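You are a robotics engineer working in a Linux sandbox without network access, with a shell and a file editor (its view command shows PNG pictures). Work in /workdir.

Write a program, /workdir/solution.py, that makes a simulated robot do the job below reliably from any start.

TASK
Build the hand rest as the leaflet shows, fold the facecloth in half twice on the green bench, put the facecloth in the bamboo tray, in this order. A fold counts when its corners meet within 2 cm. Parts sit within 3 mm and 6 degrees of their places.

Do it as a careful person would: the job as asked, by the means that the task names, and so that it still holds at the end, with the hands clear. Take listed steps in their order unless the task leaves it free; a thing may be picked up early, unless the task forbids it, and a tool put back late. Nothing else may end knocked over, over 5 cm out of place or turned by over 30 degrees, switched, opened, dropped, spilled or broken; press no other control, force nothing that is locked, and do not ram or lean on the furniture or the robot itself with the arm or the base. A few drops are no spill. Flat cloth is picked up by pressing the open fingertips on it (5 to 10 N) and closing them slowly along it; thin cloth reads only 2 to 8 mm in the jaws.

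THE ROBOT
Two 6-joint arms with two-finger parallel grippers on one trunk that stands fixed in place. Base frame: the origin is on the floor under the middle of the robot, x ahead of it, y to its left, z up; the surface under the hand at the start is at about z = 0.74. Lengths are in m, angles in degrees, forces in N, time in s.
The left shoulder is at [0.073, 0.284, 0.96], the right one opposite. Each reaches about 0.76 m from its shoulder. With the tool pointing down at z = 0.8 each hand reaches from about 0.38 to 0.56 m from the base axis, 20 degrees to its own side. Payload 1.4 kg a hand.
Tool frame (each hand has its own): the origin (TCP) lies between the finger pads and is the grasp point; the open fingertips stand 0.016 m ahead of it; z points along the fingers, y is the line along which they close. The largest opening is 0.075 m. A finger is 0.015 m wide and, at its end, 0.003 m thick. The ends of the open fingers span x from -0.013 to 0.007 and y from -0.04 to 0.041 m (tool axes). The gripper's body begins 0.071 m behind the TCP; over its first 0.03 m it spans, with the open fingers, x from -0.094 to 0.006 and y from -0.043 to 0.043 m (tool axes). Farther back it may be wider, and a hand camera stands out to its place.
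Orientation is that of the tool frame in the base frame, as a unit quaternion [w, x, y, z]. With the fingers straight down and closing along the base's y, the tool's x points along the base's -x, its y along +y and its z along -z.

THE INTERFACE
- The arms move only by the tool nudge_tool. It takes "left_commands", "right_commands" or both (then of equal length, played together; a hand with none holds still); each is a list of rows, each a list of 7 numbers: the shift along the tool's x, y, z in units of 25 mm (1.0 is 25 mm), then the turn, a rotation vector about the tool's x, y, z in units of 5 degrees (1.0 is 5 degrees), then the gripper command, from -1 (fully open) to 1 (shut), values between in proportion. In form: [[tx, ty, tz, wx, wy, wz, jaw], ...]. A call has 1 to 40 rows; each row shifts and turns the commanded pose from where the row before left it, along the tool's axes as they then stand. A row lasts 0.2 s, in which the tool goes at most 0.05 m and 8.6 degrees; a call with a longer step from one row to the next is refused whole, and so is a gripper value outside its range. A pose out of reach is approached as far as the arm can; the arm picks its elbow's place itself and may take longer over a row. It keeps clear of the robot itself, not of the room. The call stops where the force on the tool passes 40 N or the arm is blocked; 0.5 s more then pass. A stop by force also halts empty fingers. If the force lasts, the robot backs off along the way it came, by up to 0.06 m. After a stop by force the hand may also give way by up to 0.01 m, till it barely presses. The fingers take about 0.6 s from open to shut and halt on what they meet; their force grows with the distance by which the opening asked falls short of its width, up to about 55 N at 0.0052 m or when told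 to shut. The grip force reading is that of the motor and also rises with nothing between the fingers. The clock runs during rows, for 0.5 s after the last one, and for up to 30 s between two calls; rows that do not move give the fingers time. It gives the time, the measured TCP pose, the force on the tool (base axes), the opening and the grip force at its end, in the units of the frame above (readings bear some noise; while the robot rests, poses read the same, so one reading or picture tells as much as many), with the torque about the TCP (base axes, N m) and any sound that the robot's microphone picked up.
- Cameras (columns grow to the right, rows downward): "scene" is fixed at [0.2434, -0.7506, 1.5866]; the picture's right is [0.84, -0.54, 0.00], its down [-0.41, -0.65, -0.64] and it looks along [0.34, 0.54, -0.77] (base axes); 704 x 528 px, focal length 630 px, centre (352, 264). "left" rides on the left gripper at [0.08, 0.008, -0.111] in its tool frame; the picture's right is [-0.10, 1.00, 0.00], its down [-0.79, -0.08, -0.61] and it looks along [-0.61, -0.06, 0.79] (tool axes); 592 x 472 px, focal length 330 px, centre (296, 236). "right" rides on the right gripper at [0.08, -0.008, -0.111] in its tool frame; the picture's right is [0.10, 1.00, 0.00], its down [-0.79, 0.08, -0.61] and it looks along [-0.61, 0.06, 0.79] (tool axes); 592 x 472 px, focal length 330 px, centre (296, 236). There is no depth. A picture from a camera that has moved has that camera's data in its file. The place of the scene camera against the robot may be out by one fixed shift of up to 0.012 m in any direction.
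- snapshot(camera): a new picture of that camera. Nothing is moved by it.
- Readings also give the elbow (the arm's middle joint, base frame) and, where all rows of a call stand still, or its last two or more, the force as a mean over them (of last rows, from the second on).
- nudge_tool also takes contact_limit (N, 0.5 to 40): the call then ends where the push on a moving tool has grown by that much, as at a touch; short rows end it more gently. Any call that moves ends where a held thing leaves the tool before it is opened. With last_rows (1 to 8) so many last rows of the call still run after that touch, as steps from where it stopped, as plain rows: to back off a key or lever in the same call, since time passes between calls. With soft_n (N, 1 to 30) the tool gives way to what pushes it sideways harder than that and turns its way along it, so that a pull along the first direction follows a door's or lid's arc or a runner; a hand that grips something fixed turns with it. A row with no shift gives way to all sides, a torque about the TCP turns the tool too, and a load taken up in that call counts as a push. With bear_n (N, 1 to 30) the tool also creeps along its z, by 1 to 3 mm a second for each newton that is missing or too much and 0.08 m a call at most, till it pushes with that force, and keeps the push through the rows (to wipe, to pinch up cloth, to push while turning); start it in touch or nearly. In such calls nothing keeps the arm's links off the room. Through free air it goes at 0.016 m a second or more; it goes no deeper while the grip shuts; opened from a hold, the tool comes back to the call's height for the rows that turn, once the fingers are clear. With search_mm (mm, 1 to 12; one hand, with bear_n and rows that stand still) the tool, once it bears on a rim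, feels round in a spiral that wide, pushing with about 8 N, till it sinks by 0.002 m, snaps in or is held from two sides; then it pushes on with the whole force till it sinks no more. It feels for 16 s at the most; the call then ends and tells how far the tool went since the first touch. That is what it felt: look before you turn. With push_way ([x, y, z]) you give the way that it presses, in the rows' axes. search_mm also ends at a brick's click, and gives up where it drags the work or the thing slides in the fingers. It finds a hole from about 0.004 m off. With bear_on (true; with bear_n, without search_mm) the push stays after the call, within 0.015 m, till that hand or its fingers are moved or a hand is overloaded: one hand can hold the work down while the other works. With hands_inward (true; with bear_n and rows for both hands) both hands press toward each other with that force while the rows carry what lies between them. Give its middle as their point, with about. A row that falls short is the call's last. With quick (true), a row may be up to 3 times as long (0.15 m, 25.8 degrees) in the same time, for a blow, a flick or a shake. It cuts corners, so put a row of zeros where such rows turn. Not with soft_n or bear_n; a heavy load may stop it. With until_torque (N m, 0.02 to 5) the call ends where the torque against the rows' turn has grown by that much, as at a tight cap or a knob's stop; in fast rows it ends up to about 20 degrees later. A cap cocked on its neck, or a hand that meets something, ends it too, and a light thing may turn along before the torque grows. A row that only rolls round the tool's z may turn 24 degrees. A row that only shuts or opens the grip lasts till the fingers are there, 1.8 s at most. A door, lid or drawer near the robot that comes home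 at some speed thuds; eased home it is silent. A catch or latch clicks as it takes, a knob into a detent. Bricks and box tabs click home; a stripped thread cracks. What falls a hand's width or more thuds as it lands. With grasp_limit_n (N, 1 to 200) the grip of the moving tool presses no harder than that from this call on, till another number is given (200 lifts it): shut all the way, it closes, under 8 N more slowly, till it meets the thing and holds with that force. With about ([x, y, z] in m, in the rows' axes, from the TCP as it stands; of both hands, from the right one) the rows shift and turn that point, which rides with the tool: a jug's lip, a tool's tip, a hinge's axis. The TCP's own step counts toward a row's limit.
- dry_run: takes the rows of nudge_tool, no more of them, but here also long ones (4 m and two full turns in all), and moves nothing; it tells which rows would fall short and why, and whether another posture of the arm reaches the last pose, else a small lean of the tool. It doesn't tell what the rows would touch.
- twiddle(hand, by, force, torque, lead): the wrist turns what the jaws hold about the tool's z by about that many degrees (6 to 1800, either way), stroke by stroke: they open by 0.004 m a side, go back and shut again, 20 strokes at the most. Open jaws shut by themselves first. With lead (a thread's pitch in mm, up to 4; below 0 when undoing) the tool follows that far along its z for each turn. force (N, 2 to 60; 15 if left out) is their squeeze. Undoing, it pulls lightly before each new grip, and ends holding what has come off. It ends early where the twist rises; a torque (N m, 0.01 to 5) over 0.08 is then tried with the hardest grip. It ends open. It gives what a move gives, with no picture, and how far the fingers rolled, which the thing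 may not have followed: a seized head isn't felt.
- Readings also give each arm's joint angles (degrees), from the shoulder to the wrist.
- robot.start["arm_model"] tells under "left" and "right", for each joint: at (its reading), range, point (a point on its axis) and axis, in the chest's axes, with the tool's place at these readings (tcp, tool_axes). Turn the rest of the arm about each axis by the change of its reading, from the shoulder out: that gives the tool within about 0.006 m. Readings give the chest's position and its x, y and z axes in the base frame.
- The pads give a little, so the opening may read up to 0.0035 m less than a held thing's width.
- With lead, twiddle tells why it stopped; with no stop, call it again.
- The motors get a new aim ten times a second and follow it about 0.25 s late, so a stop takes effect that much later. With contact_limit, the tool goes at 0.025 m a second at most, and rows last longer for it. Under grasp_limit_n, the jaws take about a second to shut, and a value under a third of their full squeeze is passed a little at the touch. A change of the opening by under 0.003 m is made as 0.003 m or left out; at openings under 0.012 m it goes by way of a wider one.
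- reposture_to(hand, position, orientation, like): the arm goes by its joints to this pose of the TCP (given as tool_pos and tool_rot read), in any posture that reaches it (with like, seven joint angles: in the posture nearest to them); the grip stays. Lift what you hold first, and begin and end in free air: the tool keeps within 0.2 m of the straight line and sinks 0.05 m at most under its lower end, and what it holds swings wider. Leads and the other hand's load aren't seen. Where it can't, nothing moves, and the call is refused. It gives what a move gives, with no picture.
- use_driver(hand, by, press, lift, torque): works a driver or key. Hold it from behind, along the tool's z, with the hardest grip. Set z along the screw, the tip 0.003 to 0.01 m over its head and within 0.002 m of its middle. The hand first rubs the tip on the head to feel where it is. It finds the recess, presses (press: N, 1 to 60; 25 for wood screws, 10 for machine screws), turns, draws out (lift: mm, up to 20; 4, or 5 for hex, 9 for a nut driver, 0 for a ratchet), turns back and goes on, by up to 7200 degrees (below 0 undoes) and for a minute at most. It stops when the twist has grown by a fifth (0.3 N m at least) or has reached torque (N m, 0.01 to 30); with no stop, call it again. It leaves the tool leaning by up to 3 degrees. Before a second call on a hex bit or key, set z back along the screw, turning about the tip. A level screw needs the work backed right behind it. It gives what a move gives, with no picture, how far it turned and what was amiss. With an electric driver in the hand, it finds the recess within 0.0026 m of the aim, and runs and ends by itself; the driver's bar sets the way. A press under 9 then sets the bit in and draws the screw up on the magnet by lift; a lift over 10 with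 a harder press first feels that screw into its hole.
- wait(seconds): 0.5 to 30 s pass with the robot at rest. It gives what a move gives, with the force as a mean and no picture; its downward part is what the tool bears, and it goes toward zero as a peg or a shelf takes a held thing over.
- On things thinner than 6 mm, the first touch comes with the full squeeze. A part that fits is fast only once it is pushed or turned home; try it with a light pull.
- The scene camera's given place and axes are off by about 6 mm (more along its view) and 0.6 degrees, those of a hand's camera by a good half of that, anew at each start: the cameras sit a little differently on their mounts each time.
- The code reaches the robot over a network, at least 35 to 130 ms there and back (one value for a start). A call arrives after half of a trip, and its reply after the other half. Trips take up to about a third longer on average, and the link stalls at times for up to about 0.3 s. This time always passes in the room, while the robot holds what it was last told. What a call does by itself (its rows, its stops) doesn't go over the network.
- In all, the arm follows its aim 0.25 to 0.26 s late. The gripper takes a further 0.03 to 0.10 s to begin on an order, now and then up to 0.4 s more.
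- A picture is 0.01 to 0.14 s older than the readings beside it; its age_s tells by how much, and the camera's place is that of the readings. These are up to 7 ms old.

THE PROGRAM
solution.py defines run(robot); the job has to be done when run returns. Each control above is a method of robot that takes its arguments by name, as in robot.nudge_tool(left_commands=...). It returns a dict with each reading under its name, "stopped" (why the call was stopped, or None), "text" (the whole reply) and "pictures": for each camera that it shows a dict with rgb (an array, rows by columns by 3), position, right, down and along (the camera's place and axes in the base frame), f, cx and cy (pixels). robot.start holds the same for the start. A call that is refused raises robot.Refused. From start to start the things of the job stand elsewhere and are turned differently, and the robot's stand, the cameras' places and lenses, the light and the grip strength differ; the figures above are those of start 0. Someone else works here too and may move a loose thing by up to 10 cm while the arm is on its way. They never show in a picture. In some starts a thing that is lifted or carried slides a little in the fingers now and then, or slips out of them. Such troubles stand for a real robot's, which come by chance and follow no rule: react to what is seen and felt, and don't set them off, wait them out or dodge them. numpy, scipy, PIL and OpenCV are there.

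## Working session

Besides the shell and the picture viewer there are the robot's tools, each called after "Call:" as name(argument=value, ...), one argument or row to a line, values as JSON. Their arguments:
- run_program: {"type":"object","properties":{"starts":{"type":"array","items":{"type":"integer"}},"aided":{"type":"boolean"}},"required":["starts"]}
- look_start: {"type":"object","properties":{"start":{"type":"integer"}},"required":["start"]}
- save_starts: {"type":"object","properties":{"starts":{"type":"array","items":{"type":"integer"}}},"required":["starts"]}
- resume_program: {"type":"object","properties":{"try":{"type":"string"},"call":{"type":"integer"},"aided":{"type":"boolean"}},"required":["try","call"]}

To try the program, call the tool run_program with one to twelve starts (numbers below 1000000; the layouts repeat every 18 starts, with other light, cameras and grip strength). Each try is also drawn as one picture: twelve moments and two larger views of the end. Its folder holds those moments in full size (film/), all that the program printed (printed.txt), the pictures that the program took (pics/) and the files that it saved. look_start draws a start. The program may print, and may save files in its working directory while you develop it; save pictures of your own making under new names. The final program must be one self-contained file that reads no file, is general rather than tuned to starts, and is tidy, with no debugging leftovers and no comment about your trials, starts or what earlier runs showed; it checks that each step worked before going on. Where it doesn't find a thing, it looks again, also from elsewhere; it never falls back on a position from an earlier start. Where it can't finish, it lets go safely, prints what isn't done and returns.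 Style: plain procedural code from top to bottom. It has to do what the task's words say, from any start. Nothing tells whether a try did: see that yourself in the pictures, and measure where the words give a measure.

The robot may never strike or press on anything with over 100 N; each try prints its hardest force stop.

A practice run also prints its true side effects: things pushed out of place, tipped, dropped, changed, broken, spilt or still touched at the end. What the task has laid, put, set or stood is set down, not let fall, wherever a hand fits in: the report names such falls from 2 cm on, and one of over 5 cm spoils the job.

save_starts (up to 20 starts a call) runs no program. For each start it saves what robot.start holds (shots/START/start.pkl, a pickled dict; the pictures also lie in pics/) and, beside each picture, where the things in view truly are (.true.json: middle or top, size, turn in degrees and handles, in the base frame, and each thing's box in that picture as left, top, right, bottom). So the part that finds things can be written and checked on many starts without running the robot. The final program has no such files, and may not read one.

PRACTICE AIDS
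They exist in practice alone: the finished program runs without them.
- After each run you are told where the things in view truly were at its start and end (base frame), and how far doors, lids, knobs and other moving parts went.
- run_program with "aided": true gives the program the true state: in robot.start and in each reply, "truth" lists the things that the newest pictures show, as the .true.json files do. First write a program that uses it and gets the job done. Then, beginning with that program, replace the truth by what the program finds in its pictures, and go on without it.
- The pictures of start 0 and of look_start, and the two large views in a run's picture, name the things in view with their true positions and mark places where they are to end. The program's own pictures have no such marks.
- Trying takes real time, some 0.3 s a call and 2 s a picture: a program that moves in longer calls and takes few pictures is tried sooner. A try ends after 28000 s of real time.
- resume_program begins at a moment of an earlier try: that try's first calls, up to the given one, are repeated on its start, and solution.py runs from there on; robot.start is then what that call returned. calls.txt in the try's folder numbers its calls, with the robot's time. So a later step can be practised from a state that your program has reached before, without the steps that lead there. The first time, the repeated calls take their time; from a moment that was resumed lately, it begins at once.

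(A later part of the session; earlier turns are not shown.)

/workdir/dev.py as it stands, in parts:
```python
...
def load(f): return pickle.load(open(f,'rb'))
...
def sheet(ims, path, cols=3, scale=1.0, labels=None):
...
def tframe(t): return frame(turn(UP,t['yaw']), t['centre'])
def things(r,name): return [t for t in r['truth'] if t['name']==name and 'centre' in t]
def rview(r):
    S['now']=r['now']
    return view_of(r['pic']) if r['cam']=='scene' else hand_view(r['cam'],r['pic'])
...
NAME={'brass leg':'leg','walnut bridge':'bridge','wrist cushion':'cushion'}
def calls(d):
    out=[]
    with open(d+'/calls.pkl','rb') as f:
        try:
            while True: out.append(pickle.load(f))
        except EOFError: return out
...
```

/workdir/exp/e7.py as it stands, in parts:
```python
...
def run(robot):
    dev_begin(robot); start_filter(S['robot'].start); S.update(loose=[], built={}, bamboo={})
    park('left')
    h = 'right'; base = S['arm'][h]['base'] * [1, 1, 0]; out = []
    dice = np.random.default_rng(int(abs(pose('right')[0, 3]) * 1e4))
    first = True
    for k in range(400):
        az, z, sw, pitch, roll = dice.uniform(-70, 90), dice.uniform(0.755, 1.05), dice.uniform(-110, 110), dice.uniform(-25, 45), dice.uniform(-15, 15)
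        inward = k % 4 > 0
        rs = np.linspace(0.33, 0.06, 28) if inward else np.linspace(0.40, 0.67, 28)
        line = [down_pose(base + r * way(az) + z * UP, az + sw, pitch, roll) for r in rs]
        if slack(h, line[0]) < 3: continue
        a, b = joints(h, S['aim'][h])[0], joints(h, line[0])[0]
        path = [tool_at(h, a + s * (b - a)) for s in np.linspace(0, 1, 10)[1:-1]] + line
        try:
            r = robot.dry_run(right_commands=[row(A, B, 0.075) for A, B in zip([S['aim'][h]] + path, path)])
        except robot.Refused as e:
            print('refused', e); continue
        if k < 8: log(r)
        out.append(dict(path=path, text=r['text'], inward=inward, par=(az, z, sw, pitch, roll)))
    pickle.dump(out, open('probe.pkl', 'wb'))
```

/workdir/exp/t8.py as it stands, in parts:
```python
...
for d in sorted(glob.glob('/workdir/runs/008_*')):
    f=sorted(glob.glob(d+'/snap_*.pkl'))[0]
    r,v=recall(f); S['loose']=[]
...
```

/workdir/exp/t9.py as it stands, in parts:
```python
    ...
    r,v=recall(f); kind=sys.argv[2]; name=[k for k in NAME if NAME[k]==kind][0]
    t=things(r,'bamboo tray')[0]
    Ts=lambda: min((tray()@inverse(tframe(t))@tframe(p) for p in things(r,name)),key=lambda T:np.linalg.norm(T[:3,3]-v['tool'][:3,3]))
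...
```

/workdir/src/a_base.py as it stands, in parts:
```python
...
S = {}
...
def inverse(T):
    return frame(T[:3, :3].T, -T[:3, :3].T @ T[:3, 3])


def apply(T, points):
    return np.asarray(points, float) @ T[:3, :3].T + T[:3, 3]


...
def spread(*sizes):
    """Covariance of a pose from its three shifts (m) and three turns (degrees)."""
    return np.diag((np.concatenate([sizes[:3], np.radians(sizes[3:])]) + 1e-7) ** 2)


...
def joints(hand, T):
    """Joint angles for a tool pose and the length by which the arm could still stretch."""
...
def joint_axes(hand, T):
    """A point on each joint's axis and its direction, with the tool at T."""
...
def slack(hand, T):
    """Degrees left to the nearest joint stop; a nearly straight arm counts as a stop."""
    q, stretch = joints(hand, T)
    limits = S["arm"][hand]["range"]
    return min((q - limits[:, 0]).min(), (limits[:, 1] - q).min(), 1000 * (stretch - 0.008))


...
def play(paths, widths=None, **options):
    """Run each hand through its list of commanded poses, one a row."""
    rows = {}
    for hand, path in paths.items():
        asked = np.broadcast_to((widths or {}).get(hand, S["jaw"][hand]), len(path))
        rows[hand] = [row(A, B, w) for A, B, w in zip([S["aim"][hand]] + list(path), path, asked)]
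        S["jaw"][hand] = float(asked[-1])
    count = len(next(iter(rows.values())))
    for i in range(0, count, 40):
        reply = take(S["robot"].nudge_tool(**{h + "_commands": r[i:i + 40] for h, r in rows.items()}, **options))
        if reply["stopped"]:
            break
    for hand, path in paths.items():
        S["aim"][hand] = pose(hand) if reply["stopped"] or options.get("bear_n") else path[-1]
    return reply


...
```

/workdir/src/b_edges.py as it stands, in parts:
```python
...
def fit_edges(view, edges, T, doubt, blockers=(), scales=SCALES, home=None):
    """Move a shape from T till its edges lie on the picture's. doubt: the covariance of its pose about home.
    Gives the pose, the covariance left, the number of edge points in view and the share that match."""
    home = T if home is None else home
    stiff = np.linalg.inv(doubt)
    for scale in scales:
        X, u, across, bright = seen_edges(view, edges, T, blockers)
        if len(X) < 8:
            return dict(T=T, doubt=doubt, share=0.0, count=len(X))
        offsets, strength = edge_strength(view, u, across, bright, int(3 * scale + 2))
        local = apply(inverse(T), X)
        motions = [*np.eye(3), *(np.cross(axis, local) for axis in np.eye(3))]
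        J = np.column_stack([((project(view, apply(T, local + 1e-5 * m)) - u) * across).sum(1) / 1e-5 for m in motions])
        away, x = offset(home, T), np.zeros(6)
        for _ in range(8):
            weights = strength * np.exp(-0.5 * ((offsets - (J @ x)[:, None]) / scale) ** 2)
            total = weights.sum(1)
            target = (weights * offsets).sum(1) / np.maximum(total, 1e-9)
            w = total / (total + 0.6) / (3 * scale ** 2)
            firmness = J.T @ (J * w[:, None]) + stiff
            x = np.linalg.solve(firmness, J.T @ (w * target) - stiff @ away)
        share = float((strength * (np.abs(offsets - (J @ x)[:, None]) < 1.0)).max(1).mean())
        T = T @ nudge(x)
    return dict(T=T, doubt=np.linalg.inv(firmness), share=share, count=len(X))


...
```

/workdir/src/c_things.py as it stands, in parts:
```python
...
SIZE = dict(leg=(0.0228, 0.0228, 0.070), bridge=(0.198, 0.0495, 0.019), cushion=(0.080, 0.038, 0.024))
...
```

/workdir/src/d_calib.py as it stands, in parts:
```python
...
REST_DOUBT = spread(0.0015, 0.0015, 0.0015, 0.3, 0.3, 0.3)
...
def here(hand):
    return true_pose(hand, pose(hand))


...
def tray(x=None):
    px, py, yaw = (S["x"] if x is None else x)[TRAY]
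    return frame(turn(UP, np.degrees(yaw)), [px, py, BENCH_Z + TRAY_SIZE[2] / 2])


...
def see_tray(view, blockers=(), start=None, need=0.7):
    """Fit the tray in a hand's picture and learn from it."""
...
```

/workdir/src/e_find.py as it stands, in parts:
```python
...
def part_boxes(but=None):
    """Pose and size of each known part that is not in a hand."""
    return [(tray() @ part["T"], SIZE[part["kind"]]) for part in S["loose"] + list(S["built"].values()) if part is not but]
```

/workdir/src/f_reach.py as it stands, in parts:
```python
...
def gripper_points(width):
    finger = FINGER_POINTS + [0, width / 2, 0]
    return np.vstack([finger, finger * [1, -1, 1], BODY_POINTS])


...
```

```bash
cd /workdir && cat > exp/t11.py <<'E'
exec(open('/workdir/dev.py').read())
import re,collections
o=load('/workdir/runs/010_start5/probe.pkl')
by=collections.defaultdict(list); h='right'; base=S['arm'][h]['base']
for x in o:
    m=re.search(r'\(row (\d+): (.*?); short',x['text'])
    if not m: by['ok'].append(x); continue
    k=int(m.group(1))-1; x['k']=k; by[m.group(2)].append(x)
for why,xs in by.items():
    print(why,len(xs))
    if why=='ok': continue
    sl=np.array([[slack(h,x['path'][x['k']]),slack(h,x['path'][x['k']-1])] for x in xs]); print('  slack at fail pct',np.percentile(sl[:,0],[0,25,50,75,100]).round(1),'before',np.percentile(sl[:,1],[0,25,50,75,100]).round(1))
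P=gripper_points(0.075)
xs=by["the arm would meet the robot's body"]
rows=[]
for x in xs:
    for k in (x['k'],x['k']-1):
        T=x['path'][k]; p=apply(T,P); d=np.linalg.norm((p-base)[:,:2],axis=1); i=d.argmin()
        if k==x['k']: rows.append([d[i],*p[i],*P[i],np.linalg.norm((T[:3,3]-base)[:2]),*joints(h,T)[0][[0,2,3]],x['k'],p[:,0].min(),p[:,2].min()])
rows=np.array(rows); rows=rows[np.argsort(-rows[:,0])]
np.set_printoptions(precision=3)
print(rows[:30]); print(rows[30::12])
E
python3 exp/t11.py
```

```text
the arm can't take that pose from this posture 25
  slack at fail pct [-18.1 -16.4 -13.5 -11.6  -9.3] before [-8.6 -6.6 -3.8 -2.2 -0.4]
the arm would meet the robot's body 207
  slack at fail pct [-0.9 13.3 22.9 31.8 52.8] before [-0.3 14.8 24.4 32.9 52.5]
joint 4 at its end (1 is at the shoulder) 66
  slack at fail pct [-35.3 -13.1  -4.9  -1.6  -0.2] before [-12.1  -3.5  -0.6   0.6   2.3]
the arm is stretched 7
  slack at fail pct [-20.4 -16.3 -13.7 -12.3 -10.4] before [-10.4  -6.7  -3.9  -2.4  -0.4]
joint 6 at its end (1 is at the shoulder) 2
  slack at fail pct [-2.3 -1.9 -1.6 -1.2 -0.8] before [-0.5 -0.2  0.1  0.5  0.8]
the arm would meet the other arm 3
  slack at fail pct [-13.   -7.1  -1.2   2.6   6.4] before [-4.8  1.2  7.2 11.3 15.5]
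joint 4, 6 at its end (1 is at the shoulder) 1
  slack at fail pct [-1.3 -1.3 -1.3 -1.3 -1.3] before [0.2 0.2 0.2 0.2 0.2]
[[  0.363   0.087   0.062   0.936   0.006   0.056  -0.043   0.41   92.895  62.225  82.358   9.     -0.016   0.861]
 [  0.325   0.096   0.023   1.063   0.1     0.025  -0.135   0.4    98.397  69.141  74.954   8.     -0.067   0.888]
 [  0.304   0.033   0.003   1.046  -0.008  -0.036  -0.21    0.4    86.884 111.462  31.395   8.     -0.026   0.859]
 [  0.284   0.233  -0.075   0.882   0.1     0.025  -0.095   0.374  61.934  97.461  45.614   6.      0.151   0.797]
 [  0.283   0.167  -0.038   0.864   0.006   0.06   -0.067   0.33   67.008 103.814  47.164   8.      0.113   0.767]
 [  0.282   0.224  -0.071   0.971   0.1     0.025  -0.095   0.325  70.716  81.341  75.274   7.      0.128   0.824]
 [  0.272   0.174  -0.053   0.847   0.006   0.06   -0.067   0.325  58.24  108.36   43.8     7.      0.134   0.75 ]
 [  0.272   0.151  -0.044   0.919   0.006   0.06   -0.067   0.323  82.158 106.336  55.988   7.      0.054   0.824]
 [  0.27    0.185  -0.06    0.889   0.006  -0.06   -0.067   0.326  54.859 107.606  47.92    7.      0.105   0.811]
 [  0.267   0.233  -0.097   0.853   0.006   0.06   -0.067   0.33   56.728 120.957  31.572   8.      0.157   0.774]
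 [  0.266   0.169  -0.057   0.852   0.006   0.06   -0.067   0.325  58.616 114.865  36.06    7.      0.129   0.761]
 [  0.264   0.15   -0.052   0.932   0.006  -0.06   -0.067   0.33   59.212 116.625  44.837   8.      0.08    0.852]
 [  0.259   0.173  -0.066   0.897   0.006   0.06   -0.067   0.313  70.351 110.183  48.402   5.      0.11    0.815]
 [  0.259   0.197  -0.079   0.856   0.006   0.06   -0.067   0.324  60.923 122.873  31.254   7.      0.12    0.781]
 [  0.259   0.123  -0.049   0.863   0.006  -0.06   -0.067   0.325  70.367 124.462  30.71    6.      0.031   0.786]
 [  0.259   0.147  -0.056   0.854   0.006  -0.06   -0.067   0.325  68.623 123.84   30.219   6.      0.05    0.78 ]
 [  0.255   0.213  -0.096   0.886   0.1     0.025  -0.135   0.39   66.332 126.39    5.902   7.      0.117   0.818]
 [  0.25    0.212  -0.102   0.885   0.008  -0.055  -0.1     0.327  55.006 128.874  20.367   7.      0.128   0.791]
 [  0.248   0.144  -0.067   0.929   0.008   0.055  -0.1     0.318  76.856 122.191  34.392   6.      0.069   0.819]
 [  0.246   0.122  -0.062   0.966   0.1    -0.025  -0.135   0.387  77.032 104.327  35.411   7.      0.076   0.855]
 [  0.244   0.215  -0.111   0.876  -0.033   0.055  -0.1     0.31   49.373 130.545  22.903  10.      0.165   0.758]
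 [  0.239   0.163  -0.084   0.85    0.1    -0.025  -0.135   0.4    58.513 134.845 -14.019   8.      0.136   0.808]
 [  0.232   0.168  -0.094   0.846   0.1     0.025  -0.135   0.39   60.435 126.306  -3.203   6.      0.158   0.767]
 [  0.232   0.051  -0.069   0.993   0.1    -0.025  -0.135   0.324  73.669 108.853  48.231   7.      0.025   0.859]
 [  0.231   0.078  -0.07    0.999   0.1    -0.025  -0.135   0.324  67.137 107.735  48.864   7.      0.055   0.853]
 [  0.227   0.234  -0.153   0.872   0.006   0.06   -0.067   0.28   53.925 123.95   40.21   13.      0.164   0.78 ]
 [  0.212   0.074  -0.089   0.952   0.1    -0.025  -0.135   0.323  71.092 116.596  35.903   6.      0.043   0.823]
 [  0.21    0.085  -0.091   0.979   0.1    -0.025  -0.135   0.31   58.726 122.309  35.563  10.      0.073   0.837]
 [  0.21    0.216  -0.16    0.923   0.1     0.025  -0.135   0.319  56.315 124.1    30.915   6.      0.139   0.839]
 [  0.209   0.203  -0.147   0.958   0.1     0.025  -0.135   0.314  63.381 116.511  38.618   5.      0.141   0.827]]
[[  0.205   0.123  -0.105   0.904   0.006  -0.06   -0.067   0.27   77.253 128.289  45.366  14.      0.017   0.836]
 [  0.154   0.104  -0.447   0.929  -0.074  -0.055  -0.1     0.22  -58.652 144.574  35.967  19.      0.076   0.795]
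 [  0.134   0.133  -0.413   0.864   0.1     0.025  -0.135   0.21  -18.024 153.2     6.544  20.      0.133   0.742]
 [  0.121   0.111  -0.41    0.9     0.006  -0.06   -0.067   0.18  -66.702 146.034  40.744  23.      0.046   0.815]
 [  0.101   0.152  -0.258   0.966   0.1     0.025  -0.135   0.2    46.344 138.092  39.079  21.      0.145   0.82 ]
 [  0.091   0.151  -0.304   0.901   0.006  -0.06   -0.067   0.15  -11.656 152.691  47.461  26.      0.137   0.824]
 [  0.072   0.118  -0.258   0.944   0.1    -0.025  -0.095   0.12    4.849 139.3    49.356  29.      0.118   0.796]
 [  0.061   0.1    -0.253   0.985   0.006  -0.056  -0.043   0.11   19.414 136.303  79.309  30.      0.067   0.912]
 [  0.057   0.107  -0.267   0.899   0.1     0.025  -0.135   0.18   27.908 153.433  15.607  23.      0.107   0.759]
 [  0.052   0.098  -0.335   1.039   0.006  -0.06   -0.067   0.1   -86.434 132.861  87.98   31.      0.007   0.942]
 [  0.045   0.105  -0.303   1.112  -0.08   -0.036  -0.17    0.13    7.437 143.099  83.743  28.      0.084   0.922]
 [  0.038   0.096  -0.311   0.887   0.1     0.     -0.135   0.16   -4.053 159.394  10.495  25.      0.093   0.748]
 [  0.032   0.092  -0.3     1.048   0.1    -0.025  -0.135   0.1   -84.031 145.5    65.901  31.      0.022   0.876]
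 [  0.027   0.085  -0.292   1.027   0.006   0.06   -0.067   0.1     4.921 133.193  87.472  31.      0.082   0.957]
 [  0.009   0.069  -0.304   1.046   0.077   0.025  -0.135   0.09   56.712 144.659  69.561  32.      0.06    0.89 ]]
```

```bash
cd /workdir && cat >> exp/t11.py <<'E'
im=np.zeros((700,1400,3),np.uint8)+255
def px(p,j): return (int(350+j*700-(p[1]+0.15)*800),int(600-p[0]*1000)) 
for x in o:
    k=x.get('k',len(x['path']))
    for T in x['path'][:k]:
        for p in apply(T,P[::2]):
            if p[0]<0.4: cv2.circle(im,px(p,0 if p[2]>0.86 else 1),1,(0,150,0),-1)
for j in (0,1):
    for c in ([0,0],[0.06,-0.3],[0.06,0.3]):
        cv2.circle(im,px(c,j),4,(255,0,0),-1)
    for g in np.arange(-0.1,0.41,0.1): cv2.line(im,px([g,0.25],j),px([g,-0.55],j),(150,150,150))
    for g in np.arange(-0.5,0.21,0.1): cv2.line(im,px([-0.1,g],j),px([0.4,g],j),(150,150,150))
sheet([im],'/workdir/pics/a.png',1,0.8)
f=[]
for x in xs:
    for k in (x['k'],x['k']-1):
        T=x['path'][k]; p=apply(T,P); J=joint_axes(h,T)[0]
        f.append([k==x['k'],np.linalg.norm((p-base)[:,:2],axis=1).min(),np.linalg.norm(p[:,:2],axis=1).min(),joints(h,T)[0][2],np.linalg.norm(J[4]-base)])
f=np.array(f); F=f[f[:,0]==1]
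print('fail: d1 of those with d2>0.24',np.percentile(F[F[:,2]>0.24,1],[50,75,90,97,100]),'q3',np.percentile(F[F[:,2]>0.24,3],[0,10,50,90]))
print('fail: d2 of those with d1>0.16',np.percentile(F[F[:,1]>0.16,2],[0,25,50,75,90,97,100]))
G=F[(F[:,2]>0.24)&(F[:,1]>0.09)]; print(G[np.argsort(G[:,3])][:25])
E
python3 exp/t11.py | tail -28
```

```text
 [  0.009   0.069  -0.304   1.046   0.077   0.025  -0.135   0.09   56.712 144.659  69.561  32.      0.06    0.89 ]]
fail: d1 of those with d2>0.24 [0.064 0.104 0.137 0.159 0.17 ] q3 [124.164 136.105 146.485 159.153]
fail: d2 of those with d1>0.16 [0.005 0.068 0.122 0.147 0.186 0.445 0.455]
[[  1.      0.157   0.448 124.164   0.26 ]
 [  1.      0.159   0.45  127.569   0.274]
 [  1.      0.111   0.245 133.712   0.243]
 [  1.      0.091   0.361 136.093   0.219]
 [  1.      0.144   0.449 136.635   0.262]
 [  1.      0.105   0.381 137.85    0.205]
 [  1.      0.131   0.433 138.657   0.217]
 [  1.      0.163   0.437 138.989   0.241]
 [  1.      0.121   0.426 140.265   0.233]
 [  1.      0.17    0.446 141.684   0.234]
 [  1.      0.101   0.262 142.851   0.205]
 [  1.      0.153   0.449 143.665   0.22 ]
 [  1.      0.154   0.458 144.574   0.212]
 [  1.      0.103   0.345 145.949   0.212]
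 [  1.      0.121   0.421 146.034   0.199]
 [  1.      0.109   0.324 146.418   0.188]
 [  1.      0.091   0.374 147.087   0.214]
 [  1.      0.136   0.436 148.525   0.215]
 [  1.      0.137   0.368 149.172   0.208]
 [  1.      0.121   0.262 149.572   0.189]
 [  1.      0.126   0.427 149.676   0.21 ]
 [  1.      0.1     0.264 149.762   0.199]
 [  1.      0.101   0.307 150.2     0.19 ]
 [  1.      0.131   0.435 151.404   0.187]
 [  1.      0.095   0.388 152.073   0.169]]
```

View /workdir/pics/a.png

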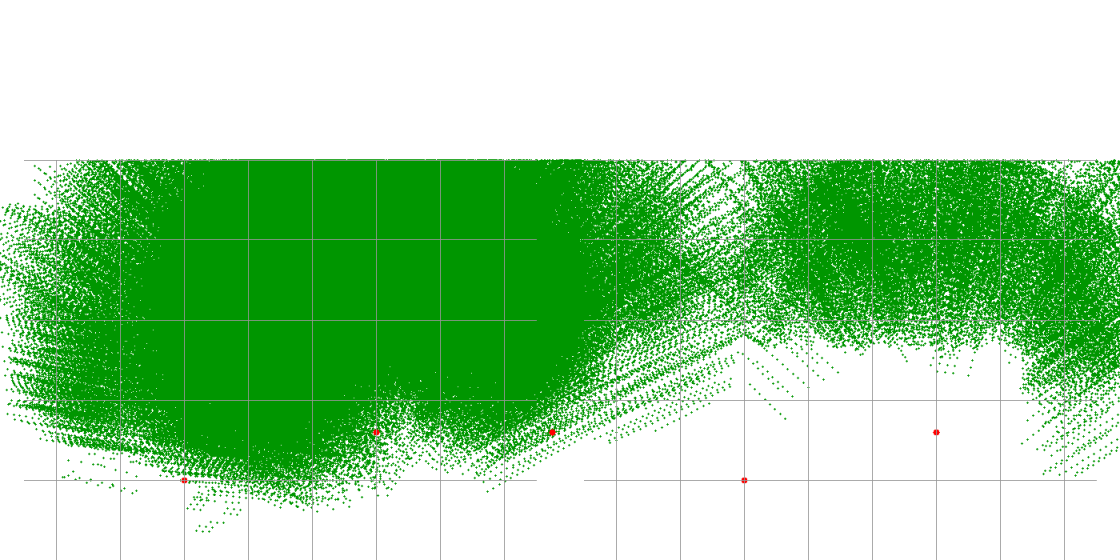

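```bash
cd /workdir && cat > exp/t12.py <<'E'
exec(open('/workdir/dev.py').read())
import re
o=load('/workdir/runs/010_start5/probe.pkl'); h='right'; base=S['arm'][h]['base']; P=gripper_points(0.075)
bad=[];ok=[];last=[]
for x in o:
    m=re.search(r'\(row (\d+): (.*?); short',x['text']); k=int(m.group(1))-1 if m else len(x['path'])
    ok+=x['path'][:k]
    if m and 'body' in m.group(2): bad.append(x['path'][k]); last.append(x['path'][k-1])
A=np.concatenate([apply(T,P) for T in ok])
for xm in (0.08,0.1,0.12,0.14,0.15,0.16,0.17,0.18):
    m=(A[:,0]<xm)&(np.abs(A[:,1])<0.38); print(xm,np.percentile(A[m,2],[0,1,5]).round(3))
def room(T,xe,zt,ye,r,q3):
    p=apply(T,P)
    gap=np.maximum(np.maximum(p[:,0]-xe,p[:,2]-zt),np.abs(p[:,1])-ye).min()
    return min(gap,np.linalg.norm((p-base)[:,:2],axis=1).min()-r,(q3-joints(h,T)[0][2])/1000)
for par in [(0.17,0.88,0.43,0.08,150),(0.18,0.89,0.44,0.09,150),(0.18,0.90,0.45,0.10,145),(0.175,0.9,0.45,0.09,148),(0.185,0.91,0.46,0.10,145)]:
    b=np.array([room(T,*par) for T in bad]); l=np.array([room(T,*par) for T in last])
    print(par,'missed',(b>0).mean().round(2),np.percentile(b,[10,50,90,97,100]).round(3),'last ok',np.percentile(l,[10,50,90]).round(3))
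par=(0.18,0.90,0.45,0.10,145)
for T in bad:
    if room(T,*par)>0: p=apply(T,P); print(room(T,*par).round(3),T[:3,3],joints(h,T)[0].round(),p[p[:,0].argmin()],p[p[:,2].argmin()])
E
python3 exp/t12.py
```

```text
0.08 [0.86  0.897 0.939]
0.1 [0.843 0.898 0.939]
0.12 [0.843 0.892 0.936]
0.14 [0.843 0.889 0.931]
0.15 [0.843 0.889 0.929]
0.16 [0.747 0.887 0.926]
0.17 [0.744 0.884 0.922]
0.18 [0.742 0.876 0.917]
(0.17, 0.88, 0.43, 0.08, 150) missed 0.03 [-0.053 -0.022 -0.006 -0.002  0.036] last ok [-0.046 -0.011  0.004]
(0.18, 0.89, 0.44, 0.09, 150) missed 0.0 [-0.063 -0.032 -0.016 -0.01   0.036] last ok [-0.056 -0.021 -0.004]
(0.18, 0.9, 0.45, 0.1, 145) missed 0.0 [-0.073 -0.041 -0.019 -0.015  0.031] last ok [-0.066 -0.029 -0.009]
(0.175, 0.9, 0.45, 0.09, 148) missed 0.0 [-0.063 -0.033 -0.015 -0.011  0.034] last ok [-0.057 -0.023 -0.004]
(0.185, 0.91, 0.46, 0.1, 145) missed 0.0 [-0.073 -0.043 -0.025 -0.021  0.031] last ok [-0.067 -0.033 -0.014]
0.031 [ 0.0799 -0.0007  1.0258] [100. -16. 114.  54. 128.  69.] [-0.0764 -0.0587  1.0583] [ 0.1015 -0.0301  1.0028]
```

```bash
cd /workdir && python3 - <<'E'
p='/workdir/src/b_edges.py'; s=open(p).read()
s=s.replace('''w = total / (total + 0.6) / (3 * scale ** 2)''','''w = total / (total + 0.6) / (3 * scale ** 2 + len(X) * S.get("soft", 0.0) + S.get("soft2", 0.0))''')
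open(p,'w').write(s)
E
cat > exp/t13.py <<'E'
exec(open('/workdir/dev.py').read())
import copy
runs=sorted(glob.glob('/workdir/runs/009_*'))
data=[]
for d in runs:
    if d.endswith('29'): continue
    fs=sorted(glob.glob(d+'/snap_*.pkl'))[:24]
    cl=[c['reply'] for c in calls(d) if c['name']=='nudge_tool' and len(c['kw'].get('right_commands',[]))==4 and c['kw']['right_commands'][-1][6]==1]
    data.append(([load(f) for f in fs],cl))
def trial(soft,soft2,rest=None):
    global REST_DOUBT
    if rest: REST_DOUBT=spread(*rest)
    errs=[]
    for rs,cl in data:
        S.update(copy.deepcopy(rs[1]['S'])); S['soft']=soft; S['soft2']=soft2; ref=None; tprev=0
        for r in rs[1:]:
            t=things(r,'bamboo tray')
            if not t or r['cam']!='right': continue
            new=[c for c in cl if tprev<c['t']<r['now']['t']]
            if new:
                S['now']=new[-1]; tool=here('right')
                name,p=min(((n,p) for n,p in prevparts),key=lambda q:np.linalg.norm(apply(tray(),q[1])-tool[:3,3]))
                ref=(name,apply(inverse(tool)@tray(),p)); first=len(errs)
            tprev=r['now']['t']
            S['loose']=r['S']['loose']; S['built']=r['S']['built']
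            v=rview(r)
            prevparts=[(n,apply(inverse(tframe(t[0])),p['centre'])) for n in NAME for p in things(r,n)]
            hold=r['now']['right_opening']<0.05 and r['now']['right_finger_force']>30 and ref
            more=[]
            if hold:
                P=min(things(r,ref[0]),key=lambda p:np.linalg.norm(np.array(p['centre'])-v['tool'][:3,3]))
                more=[(tray()@inverse(tframe(t[0]))@tframe(P),SIZE[NAME[ref[0]]])]
            f=see_tray(v,part_boxes()+more)
            if hold and len(errs)-first<3:
                e=apply(v['tool'],ref[1])-apply(tray()@inverse(tframe(t[0])),P['centre'])
                errs.append([list(NAME).index(ref[0]),*(v['tool'][:3,:3].T@e*1000)])
    E=np.array(errs)
    print(soft,soft2,rest,[ (k,(E[:,0]==k).sum(),E[E[:,0]==k,1:].mean(0).round(1).tolist(),E[E[:,0]==k,1:].std(0).round(1).tolist()) for k in range(3)])
for a,b in ((0,0),(0,12),(0,40),(0.15,0),(0.4,0)): trial(a,b)
E
python3 exp/t13.py | sed 's/np.int64//g'
```

```text
0 0 None [(0, (70), [23.6, -27.1, -4.2], [110.2, 132.0, 20.3]), (1, (24), [0.2, -0.1, 0.1], [0.6, 1.2, 0.5]), (2, (27), [-29.4, -38.4, -12.6], [293.3, 344.5, 26.2])]
0 12 None [(0, (70), [23.6, -27.2, -4.3], [110.2, 132.0, 20.3]), (1, (24), [0.1, -0.3, 0.1], [0.6, 1.2, 0.5]), (2, (27), [-29.6, -38.6, -12.6], [293.3, 344.5, 26.2])]
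0 40 None [(0, (70), [24.0, -26.9, -4.7], [110.1, 132.1, 20.2]), (1, (24), [0.1, -0.4, 0.1], [0.7, 1.2, 0.5]), (2, (27), [-29.7, -38.7, -12.7], [293.3, 344.5, 26.2])]
0.15 0 None [(0, (70), [23.7, -27.1, -4.2], [110.2, 132.0, 20.3]), (1, (24), [0.1, -0.3, 0.2], [0.7, 1.2, 0.5]), (2, (27), [-29.7, -38.7, -12.6], [293.3, 344.5, 26.2])]
0.4 0 None [(0, (70), [24.0, -26.9, -4.5], [110.1, 132.1, 20.2]), (1, (24), [0.0, -0.4, 0.1], [0.7, 1.2, 0.5]), (2, (27), [-29.7, -38.6, -12.7], [293.3, 344.5, 26.2])]
```

```bash
cd /workdir && sed -i 's/    E=np.array(errs)/    E=np.array(errs); E=E[np.abs(E[:,1:]).max(1)<15]/' exp/t13.py && python3 exp/t13.py | sed 's/np.int64//g'
```

```text
0 0 None [(0, (67), [0.3, 0.8, 0.1], [2.0, 1.7, 1.7]), (1, (24), [0.2, -0.1, 0.1], [0.6, 1.2, 0.5]), (2, (21), [0.1, -0.2, -0.9], [1.1, 1.1, 0.6])]
0 12 None [(0, (67), [0.3, 0.7, -0.1], [1.9, 1.7, 1.8]), (1, (24), [0.1, -0.3, 0.1], [0.6, 1.2, 0.5]), (2, (21), [-0.2, -0.4, -0.9], [1.0, 1.1, 0.7])]
0 40 None [(0, (67), [0.7, 1.1, -0.4], [2.3, 3.1, 1.8]), (1, (24), [0.1, -0.4, 0.1], [0.7, 1.2, 0.5]), (2, (21), [-0.3, -0.5, -1.1], [0.9, 1.1, 0.8])]
0.15 0 None [(0, (67), [0.3, 0.9, 0.0], [2.1, 2.3, 1.9]), (1, (24), [0.1, -0.3, 0.2], [0.7, 1.2, 0.5]), (2, (21), [-0.3, -0.4, -0.9], [1.0, 1.2, 0.8])]
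0.4 0 None [(0, (67), [0.7, 1.0, -0.3], [2.3, 3.2, 1.6]), (1, (24), [0.0, -0.4, 0.1], [0.7, 1.2, 0.5]), (2, (21), [-0.2, -0.4, -1.1], [1.0, 1.1, 0.9])]
```

```bash
cd /workdir && ls && wc -l src/*.py && cat src/a_base.py
```

```text
build.sh
dev.py
exp
pics
runs
shots
snaps.py
solution.py
src
start0
  253 src/a_base.py
  211 src/b_edges.py
   45 src/c_things.py
  118 src/d_calib.py
  162 src/e_find.py
  111 src/f_reach.py
  312 src/g_build.py
   74 src/z_dev.py
 1286 total
import cv2
import numpy as np
from scipy import ndimage
from scipy.optimize import least_squares
from scipy.spatial.transform import Rotation

UP = np.array([0.0, 0.0, 1.0])
HANDS = ("left", "right")
MAX_OPENING = 0.075
TIP = 0.016
S = {}


class Unfinished(Exception):
    """A step that could not be brought about."""


# ---------------------------------------------------------------- geometry

def unit(v):
    v = np.asarray(v, float)
    return v / max(np.linalg.norm(v), 1e-12)


def wrap(angle, period=360.0):
    return (angle + period / 2) % period - period / 2


def way(heading):
    return np.array([np.cos(np.radians(heading)), np.sin(np.radians(heading)), 0.0])


def heading_of(v):
    return float(np.degrees(np.arctan2(v[1], v[0])))


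def turn(axis, degrees):
    return Rotation.from_rotvec(unit(axis) * np.radians(degrees)).as_matrix()


def ramp(value, zero, one):
    return np.clip((value - zero) / (one - zero), 0, 1)


def rotvec(R):
    return Rotation.from_matrix(R).as_rotvec()


def frame(R, p):
    T = np.eye(4)
    T[:3, :3] = R
    T[:3, 3] = p
    return T


def inverse(T):
    return frame(T[:3, :3].T, -T[:3, :3].T @ T[:3, 3])


def apply(T, points):
    return np.asarray(points, float) @ T[:3, :3].T + T[:3, 3]


def shifted(T, v):
    return frame(T[:3, :3], T[:3, 3] + v)


def nudge(x):
    """The pose for a shift and a rotation vector."""
    return frame(Rotation.from_rotvec(x[3:]).as_matrix(), x[:3])


def offset(A, B):
    """The shift and rotation vector, in A's axes, that lead to B."""
    D = inverse(A) @ B
    return np.concatenate([D[:3, 3], rotvec(D[:3, :3])])


def spread(*sizes):
    """Covariance of a pose from its three shifts (m) and three turns (degrees)."""
    return np.diag((np.concatenate([sizes[:3], np.radians(sizes[3:])]) + 1e-7) ** 2)


def blend(A, B, s):
    R = A[:3, :3] @ Rotation.from_rotvec(s * rotvec(A[:3, :3].T @ B[:3, :3])).as_matrix()
    return frame(R, (1 - s) * A[:3, 3] + s * B[:3, 3])


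def down_pose(p, heading, pitch=0.0, roll=0.0):
    """Fingers down, camera looking along heading; pitch swings the tips that way, roll to its left."""
    ahead, left = way(heading), way(heading + 90)
    R = np.column_stack([-ahead, left, -UP])
    return frame(turn(ahead, roll) @ turn(left, -pitch) @ R, p)


# ---------------------------------------------------------------- arm model

def read_arm_model(start):
    chest = frame(np.array(start["chest axes"]).T, start["chest position"])
    S["arm"] = {}
    for hand in HANDS:
        model = start["arm_model"][hand]
        P, A, at = apply(chest, model["point"]), np.array(model["axis"]), model["at"]
        wrist = P[5] + A[5] * np.dot(P[6] - P[5], A[5])
        upper, fore = P[3] - P[1], P[4] - P[3]
        bend = np.degrees(np.arccos(np.dot(unit(upper), unit(fore))))
        S["arm"][hand] = dict(
            base=np.array([P[0][0], P[0][1], P[1][2]]), offset=np.linalg.norm((P[1] - P[0])[:2]),
            links=[np.linalg.norm(v) for v in (upper, fore, wrist - P[4])],
            wrist=np.array(model["tool_axes"]) @ (wrist - apply(chest, model["tcp"])),
            kink=at[3] - bend, range=np.array(model["range"])[[0, 1, 3, 4, 5, 6]], sign=A[0][2])


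def joints(hand, T):
    """Joint angles for a tool pose and the length by which the arm could still stretch."""
    arm = S["arm"][hand]
    l1, l2, l3 = arm["links"]
    z = T[:3, 2]
    w = apply(T, arm["wrist"]) - arm["base"]
    azimuth = heading_of(w)
    out, side = way(azimuth), way(azimuth + 90)
    slope = np.arctan2(z @ out, z[2]) % (2 * np.pi)
    r = w @ out - arm["offset"] - l3 * np.sin(slope)
    h = w[2] - l3 * np.cos(slope)
    d = np.hypot(r, h)
    bend = np.arccos(np.clip((d * d - l1 * l1 - l2 * l2) / (2 * l1 * l2), -1, 1))
    q2 = np.degrees(np.arctan2(r, h) - np.arctan2(l2 * np.sin(bend), l1 + l2 * np.cos(bend)))
    q3 = np.degrees(bend) + arm["kink"]
    q5 = 90 - np.degrees(np.arcsin(np.clip(z @ side, -1, 1))) * arm["sign"]
    y0 = unit(side - z * (z @ side))
    q6 = np.degrees(np.arctan2(np.cross(y0, T[:3, 1]) @ z, y0 @ T[:3, 1])) * arm["sign"]
    return np.array([azimuth * arm["sign"], q2, q3, np.degrees(slope) - q2 - q3, q5, q6]), l1 + l2 - d


def tool_at(hand, q):
    """The tool pose for these joint angles."""
    arm = S["arm"][hand]
    out, side = way(q[0] * arm["sign"]), way(q[0] * arm["sign"] + 90)
    slopes = np.radians([q[1], q[1] + q[2] - arm["kink"], q[1] + q[2] + q[3]])
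    links = np.outer(np.sin(slopes), out) + np.outer(np.cos(slopes), UP)
    swing = np.radians(90 - q[4]) * arm["sign"]
    z = np.cos(swing) * links[2] + np.sin(swing) * side
    y = turn(z, q[5] * arm["sign"]) @ unit(side - z * (z @ side))
    R = np.column_stack([np.cross(y, z), y, z])
    return frame(R, arm["base"] + arm["offset"] * out + arm["links"] @ links - R @ arm["wrist"])


def joint_axes(hand, T):
    """A point on each joint's axis and its direction, with the tool at T."""
    arm = S["arm"][hand]
    l1, l2, l3 = arm["links"]
    q = joints(hand, T)[0]
    out, side = way(q[0] * arm["sign"]), way(q[0] * arm["sign"] + 90)
    link = lambda angle: np.sin(np.radians(angle)) * out + np.cos(np.radians(angle)) * UP
    shoulder, wrist = arm["base"] + arm["offset"] * out, apply(T, arm["wrist"])
    last = link(q[1] + q[2] + q[3])
    points = [arm["base"], shoulder, shoulder + l1 * link(q[1]), wrist - l3 * last, wrist, wrist]
    return np.array(points), np.array([UP, side, side, side, np.cross(side, last), T[:3, 2]])


def slack(hand, T):
    """Degrees left to the nearest joint stop; a nearly straight arm counts as a stop."""
    q, stretch = joints(hand, T)
    limits = S["arm"][hand]["range"]
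    return min((q - limits[:, 0]).min(), (limits[:, 1] - q).min(), 1000 * (stretch - 0.008))


# ---------------------------------------------------------------- moving

def take(reply):
    S["now"] = reply
    return reply


def pose(hand):
    w, x, y, z = S["now"][hand + "_tool_rot"]
    return frame(Rotation.from_quat([x, y, z, w]).as_matrix(), S["now"][hand + "_tool_pos"])


def opening(hand):
    return S["now"][hand + "_opening"]


def jaw_value(width):
    return float(np.clip(1 - 2 * width / MAX_OPENING, -1, 1))


def row(A, B, width):
    D = inverse(A) @ B
    return [*map(float, D[:3, 3] / 0.025), *map(float, np.degrees(rotvec(D[:3, :3])) / 5), jaw_value(width)]


def play(paths, widths=None, **options):
    """Run each hand through its list of commanded poses, one a row."""
    rows = {}
    for hand, path in paths.items():
        asked = np.broadcast_to((widths or {}).get(hand, S["jaw"][hand]), len(path))
        rows[hand] = [row(A, B, w) for A, B, w in zip([S["aim"][hand]] + list(path), path, asked)]
        S["jaw"][hand] = float(asked[-1])
    count = len(next(iter(rows.values())))
    for i in range(0, count, 40):
        reply = take(S["robot"].nudge_tool(**{h + "_commands": r[i:i + 40] for h, r in rows.items()}, **options))
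        if reply["stopped"]:
            break
    for hand, path in paths.items():
        S["aim"][hand] = pose(hand) if reply["stopped"] or options.get("bear_n") else path[-1]
    return reply


def route(start, goals, speed, spin=30.0, count=None):
    """Poses along straight legs through the goals, eased at both ends."""
    knots = [start] + list(goals)
    times = [max(np.linalg.norm(B[:3, 3] - A[:3, 3]) / speed,
                 np.degrees(np.linalg.norm(rotvec(A[:3, :3].T @ B[:3, :3]))) / spin, 1e-6)
             for A, B in zip(knots, knots[1:])]
    ends = np.concatenate([[0], np.cumsum(times)])
    n = count or int(np.ceil(ends[-1] / 0.2)) + 2
    steps = np.minimum(np.minimum(np.arange(n) + 1, n - np.arange(n)), 2.0) ** 1.3
    path = []
    for t in np.cumsum(steps) / steps.sum() * ends[-1]:
        k = min(np.searchsorted(ends, t, side="right") - 1, len(times) - 1)
        path.append(blend(knots[k], knots[k + 1], min((t - ends[k]) / times[k], 1.0)))
    return path


def sweep(hand, A, B):
    """Poses from A to B with the joints turning evenly."""
    a, b = joints(hand, A)[0], joints(hand, B)[0]
    return [tool_at(hand, a + s * (b - a)) for s in np.linspace(0, 1, int(np.abs(b - a).max() / 8) + 3)[1:-1]] + [B]


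def move(hand, *goals, speed=0.18, width=None, **options):
    path = route(S["aim"][hand], goals, speed)
    return play({hand: path}, None if width is None else {hand: width}, **options)


def move_both(goals, speed=0.18, widths=None, **options):
    count = max(len(route(S["aim"][h], g, speed)) for h, g in goals.items())
    return play({h: route(S["aim"][h], g, speed, count=count) for h, g in goals.items()}, widths, **options)


def set_jaws(hand, width, rows=1, **options):
    widths = np.linspace(S["jaw"][hand], width, rows + 1)[1:]
    return play({hand: [S["aim"][hand]] * rows}, {hand: widths}, **options)


def begin(robot):
    S.clear()
    S["robot"] = robot
    take(robot.start)
    read_arm_model(robot.start)
    S["aim"] = {hand: pose(hand) for hand in HANDS}
    S["jaw"] = {hand: MAX_OPENING for hand in HANDS}
```

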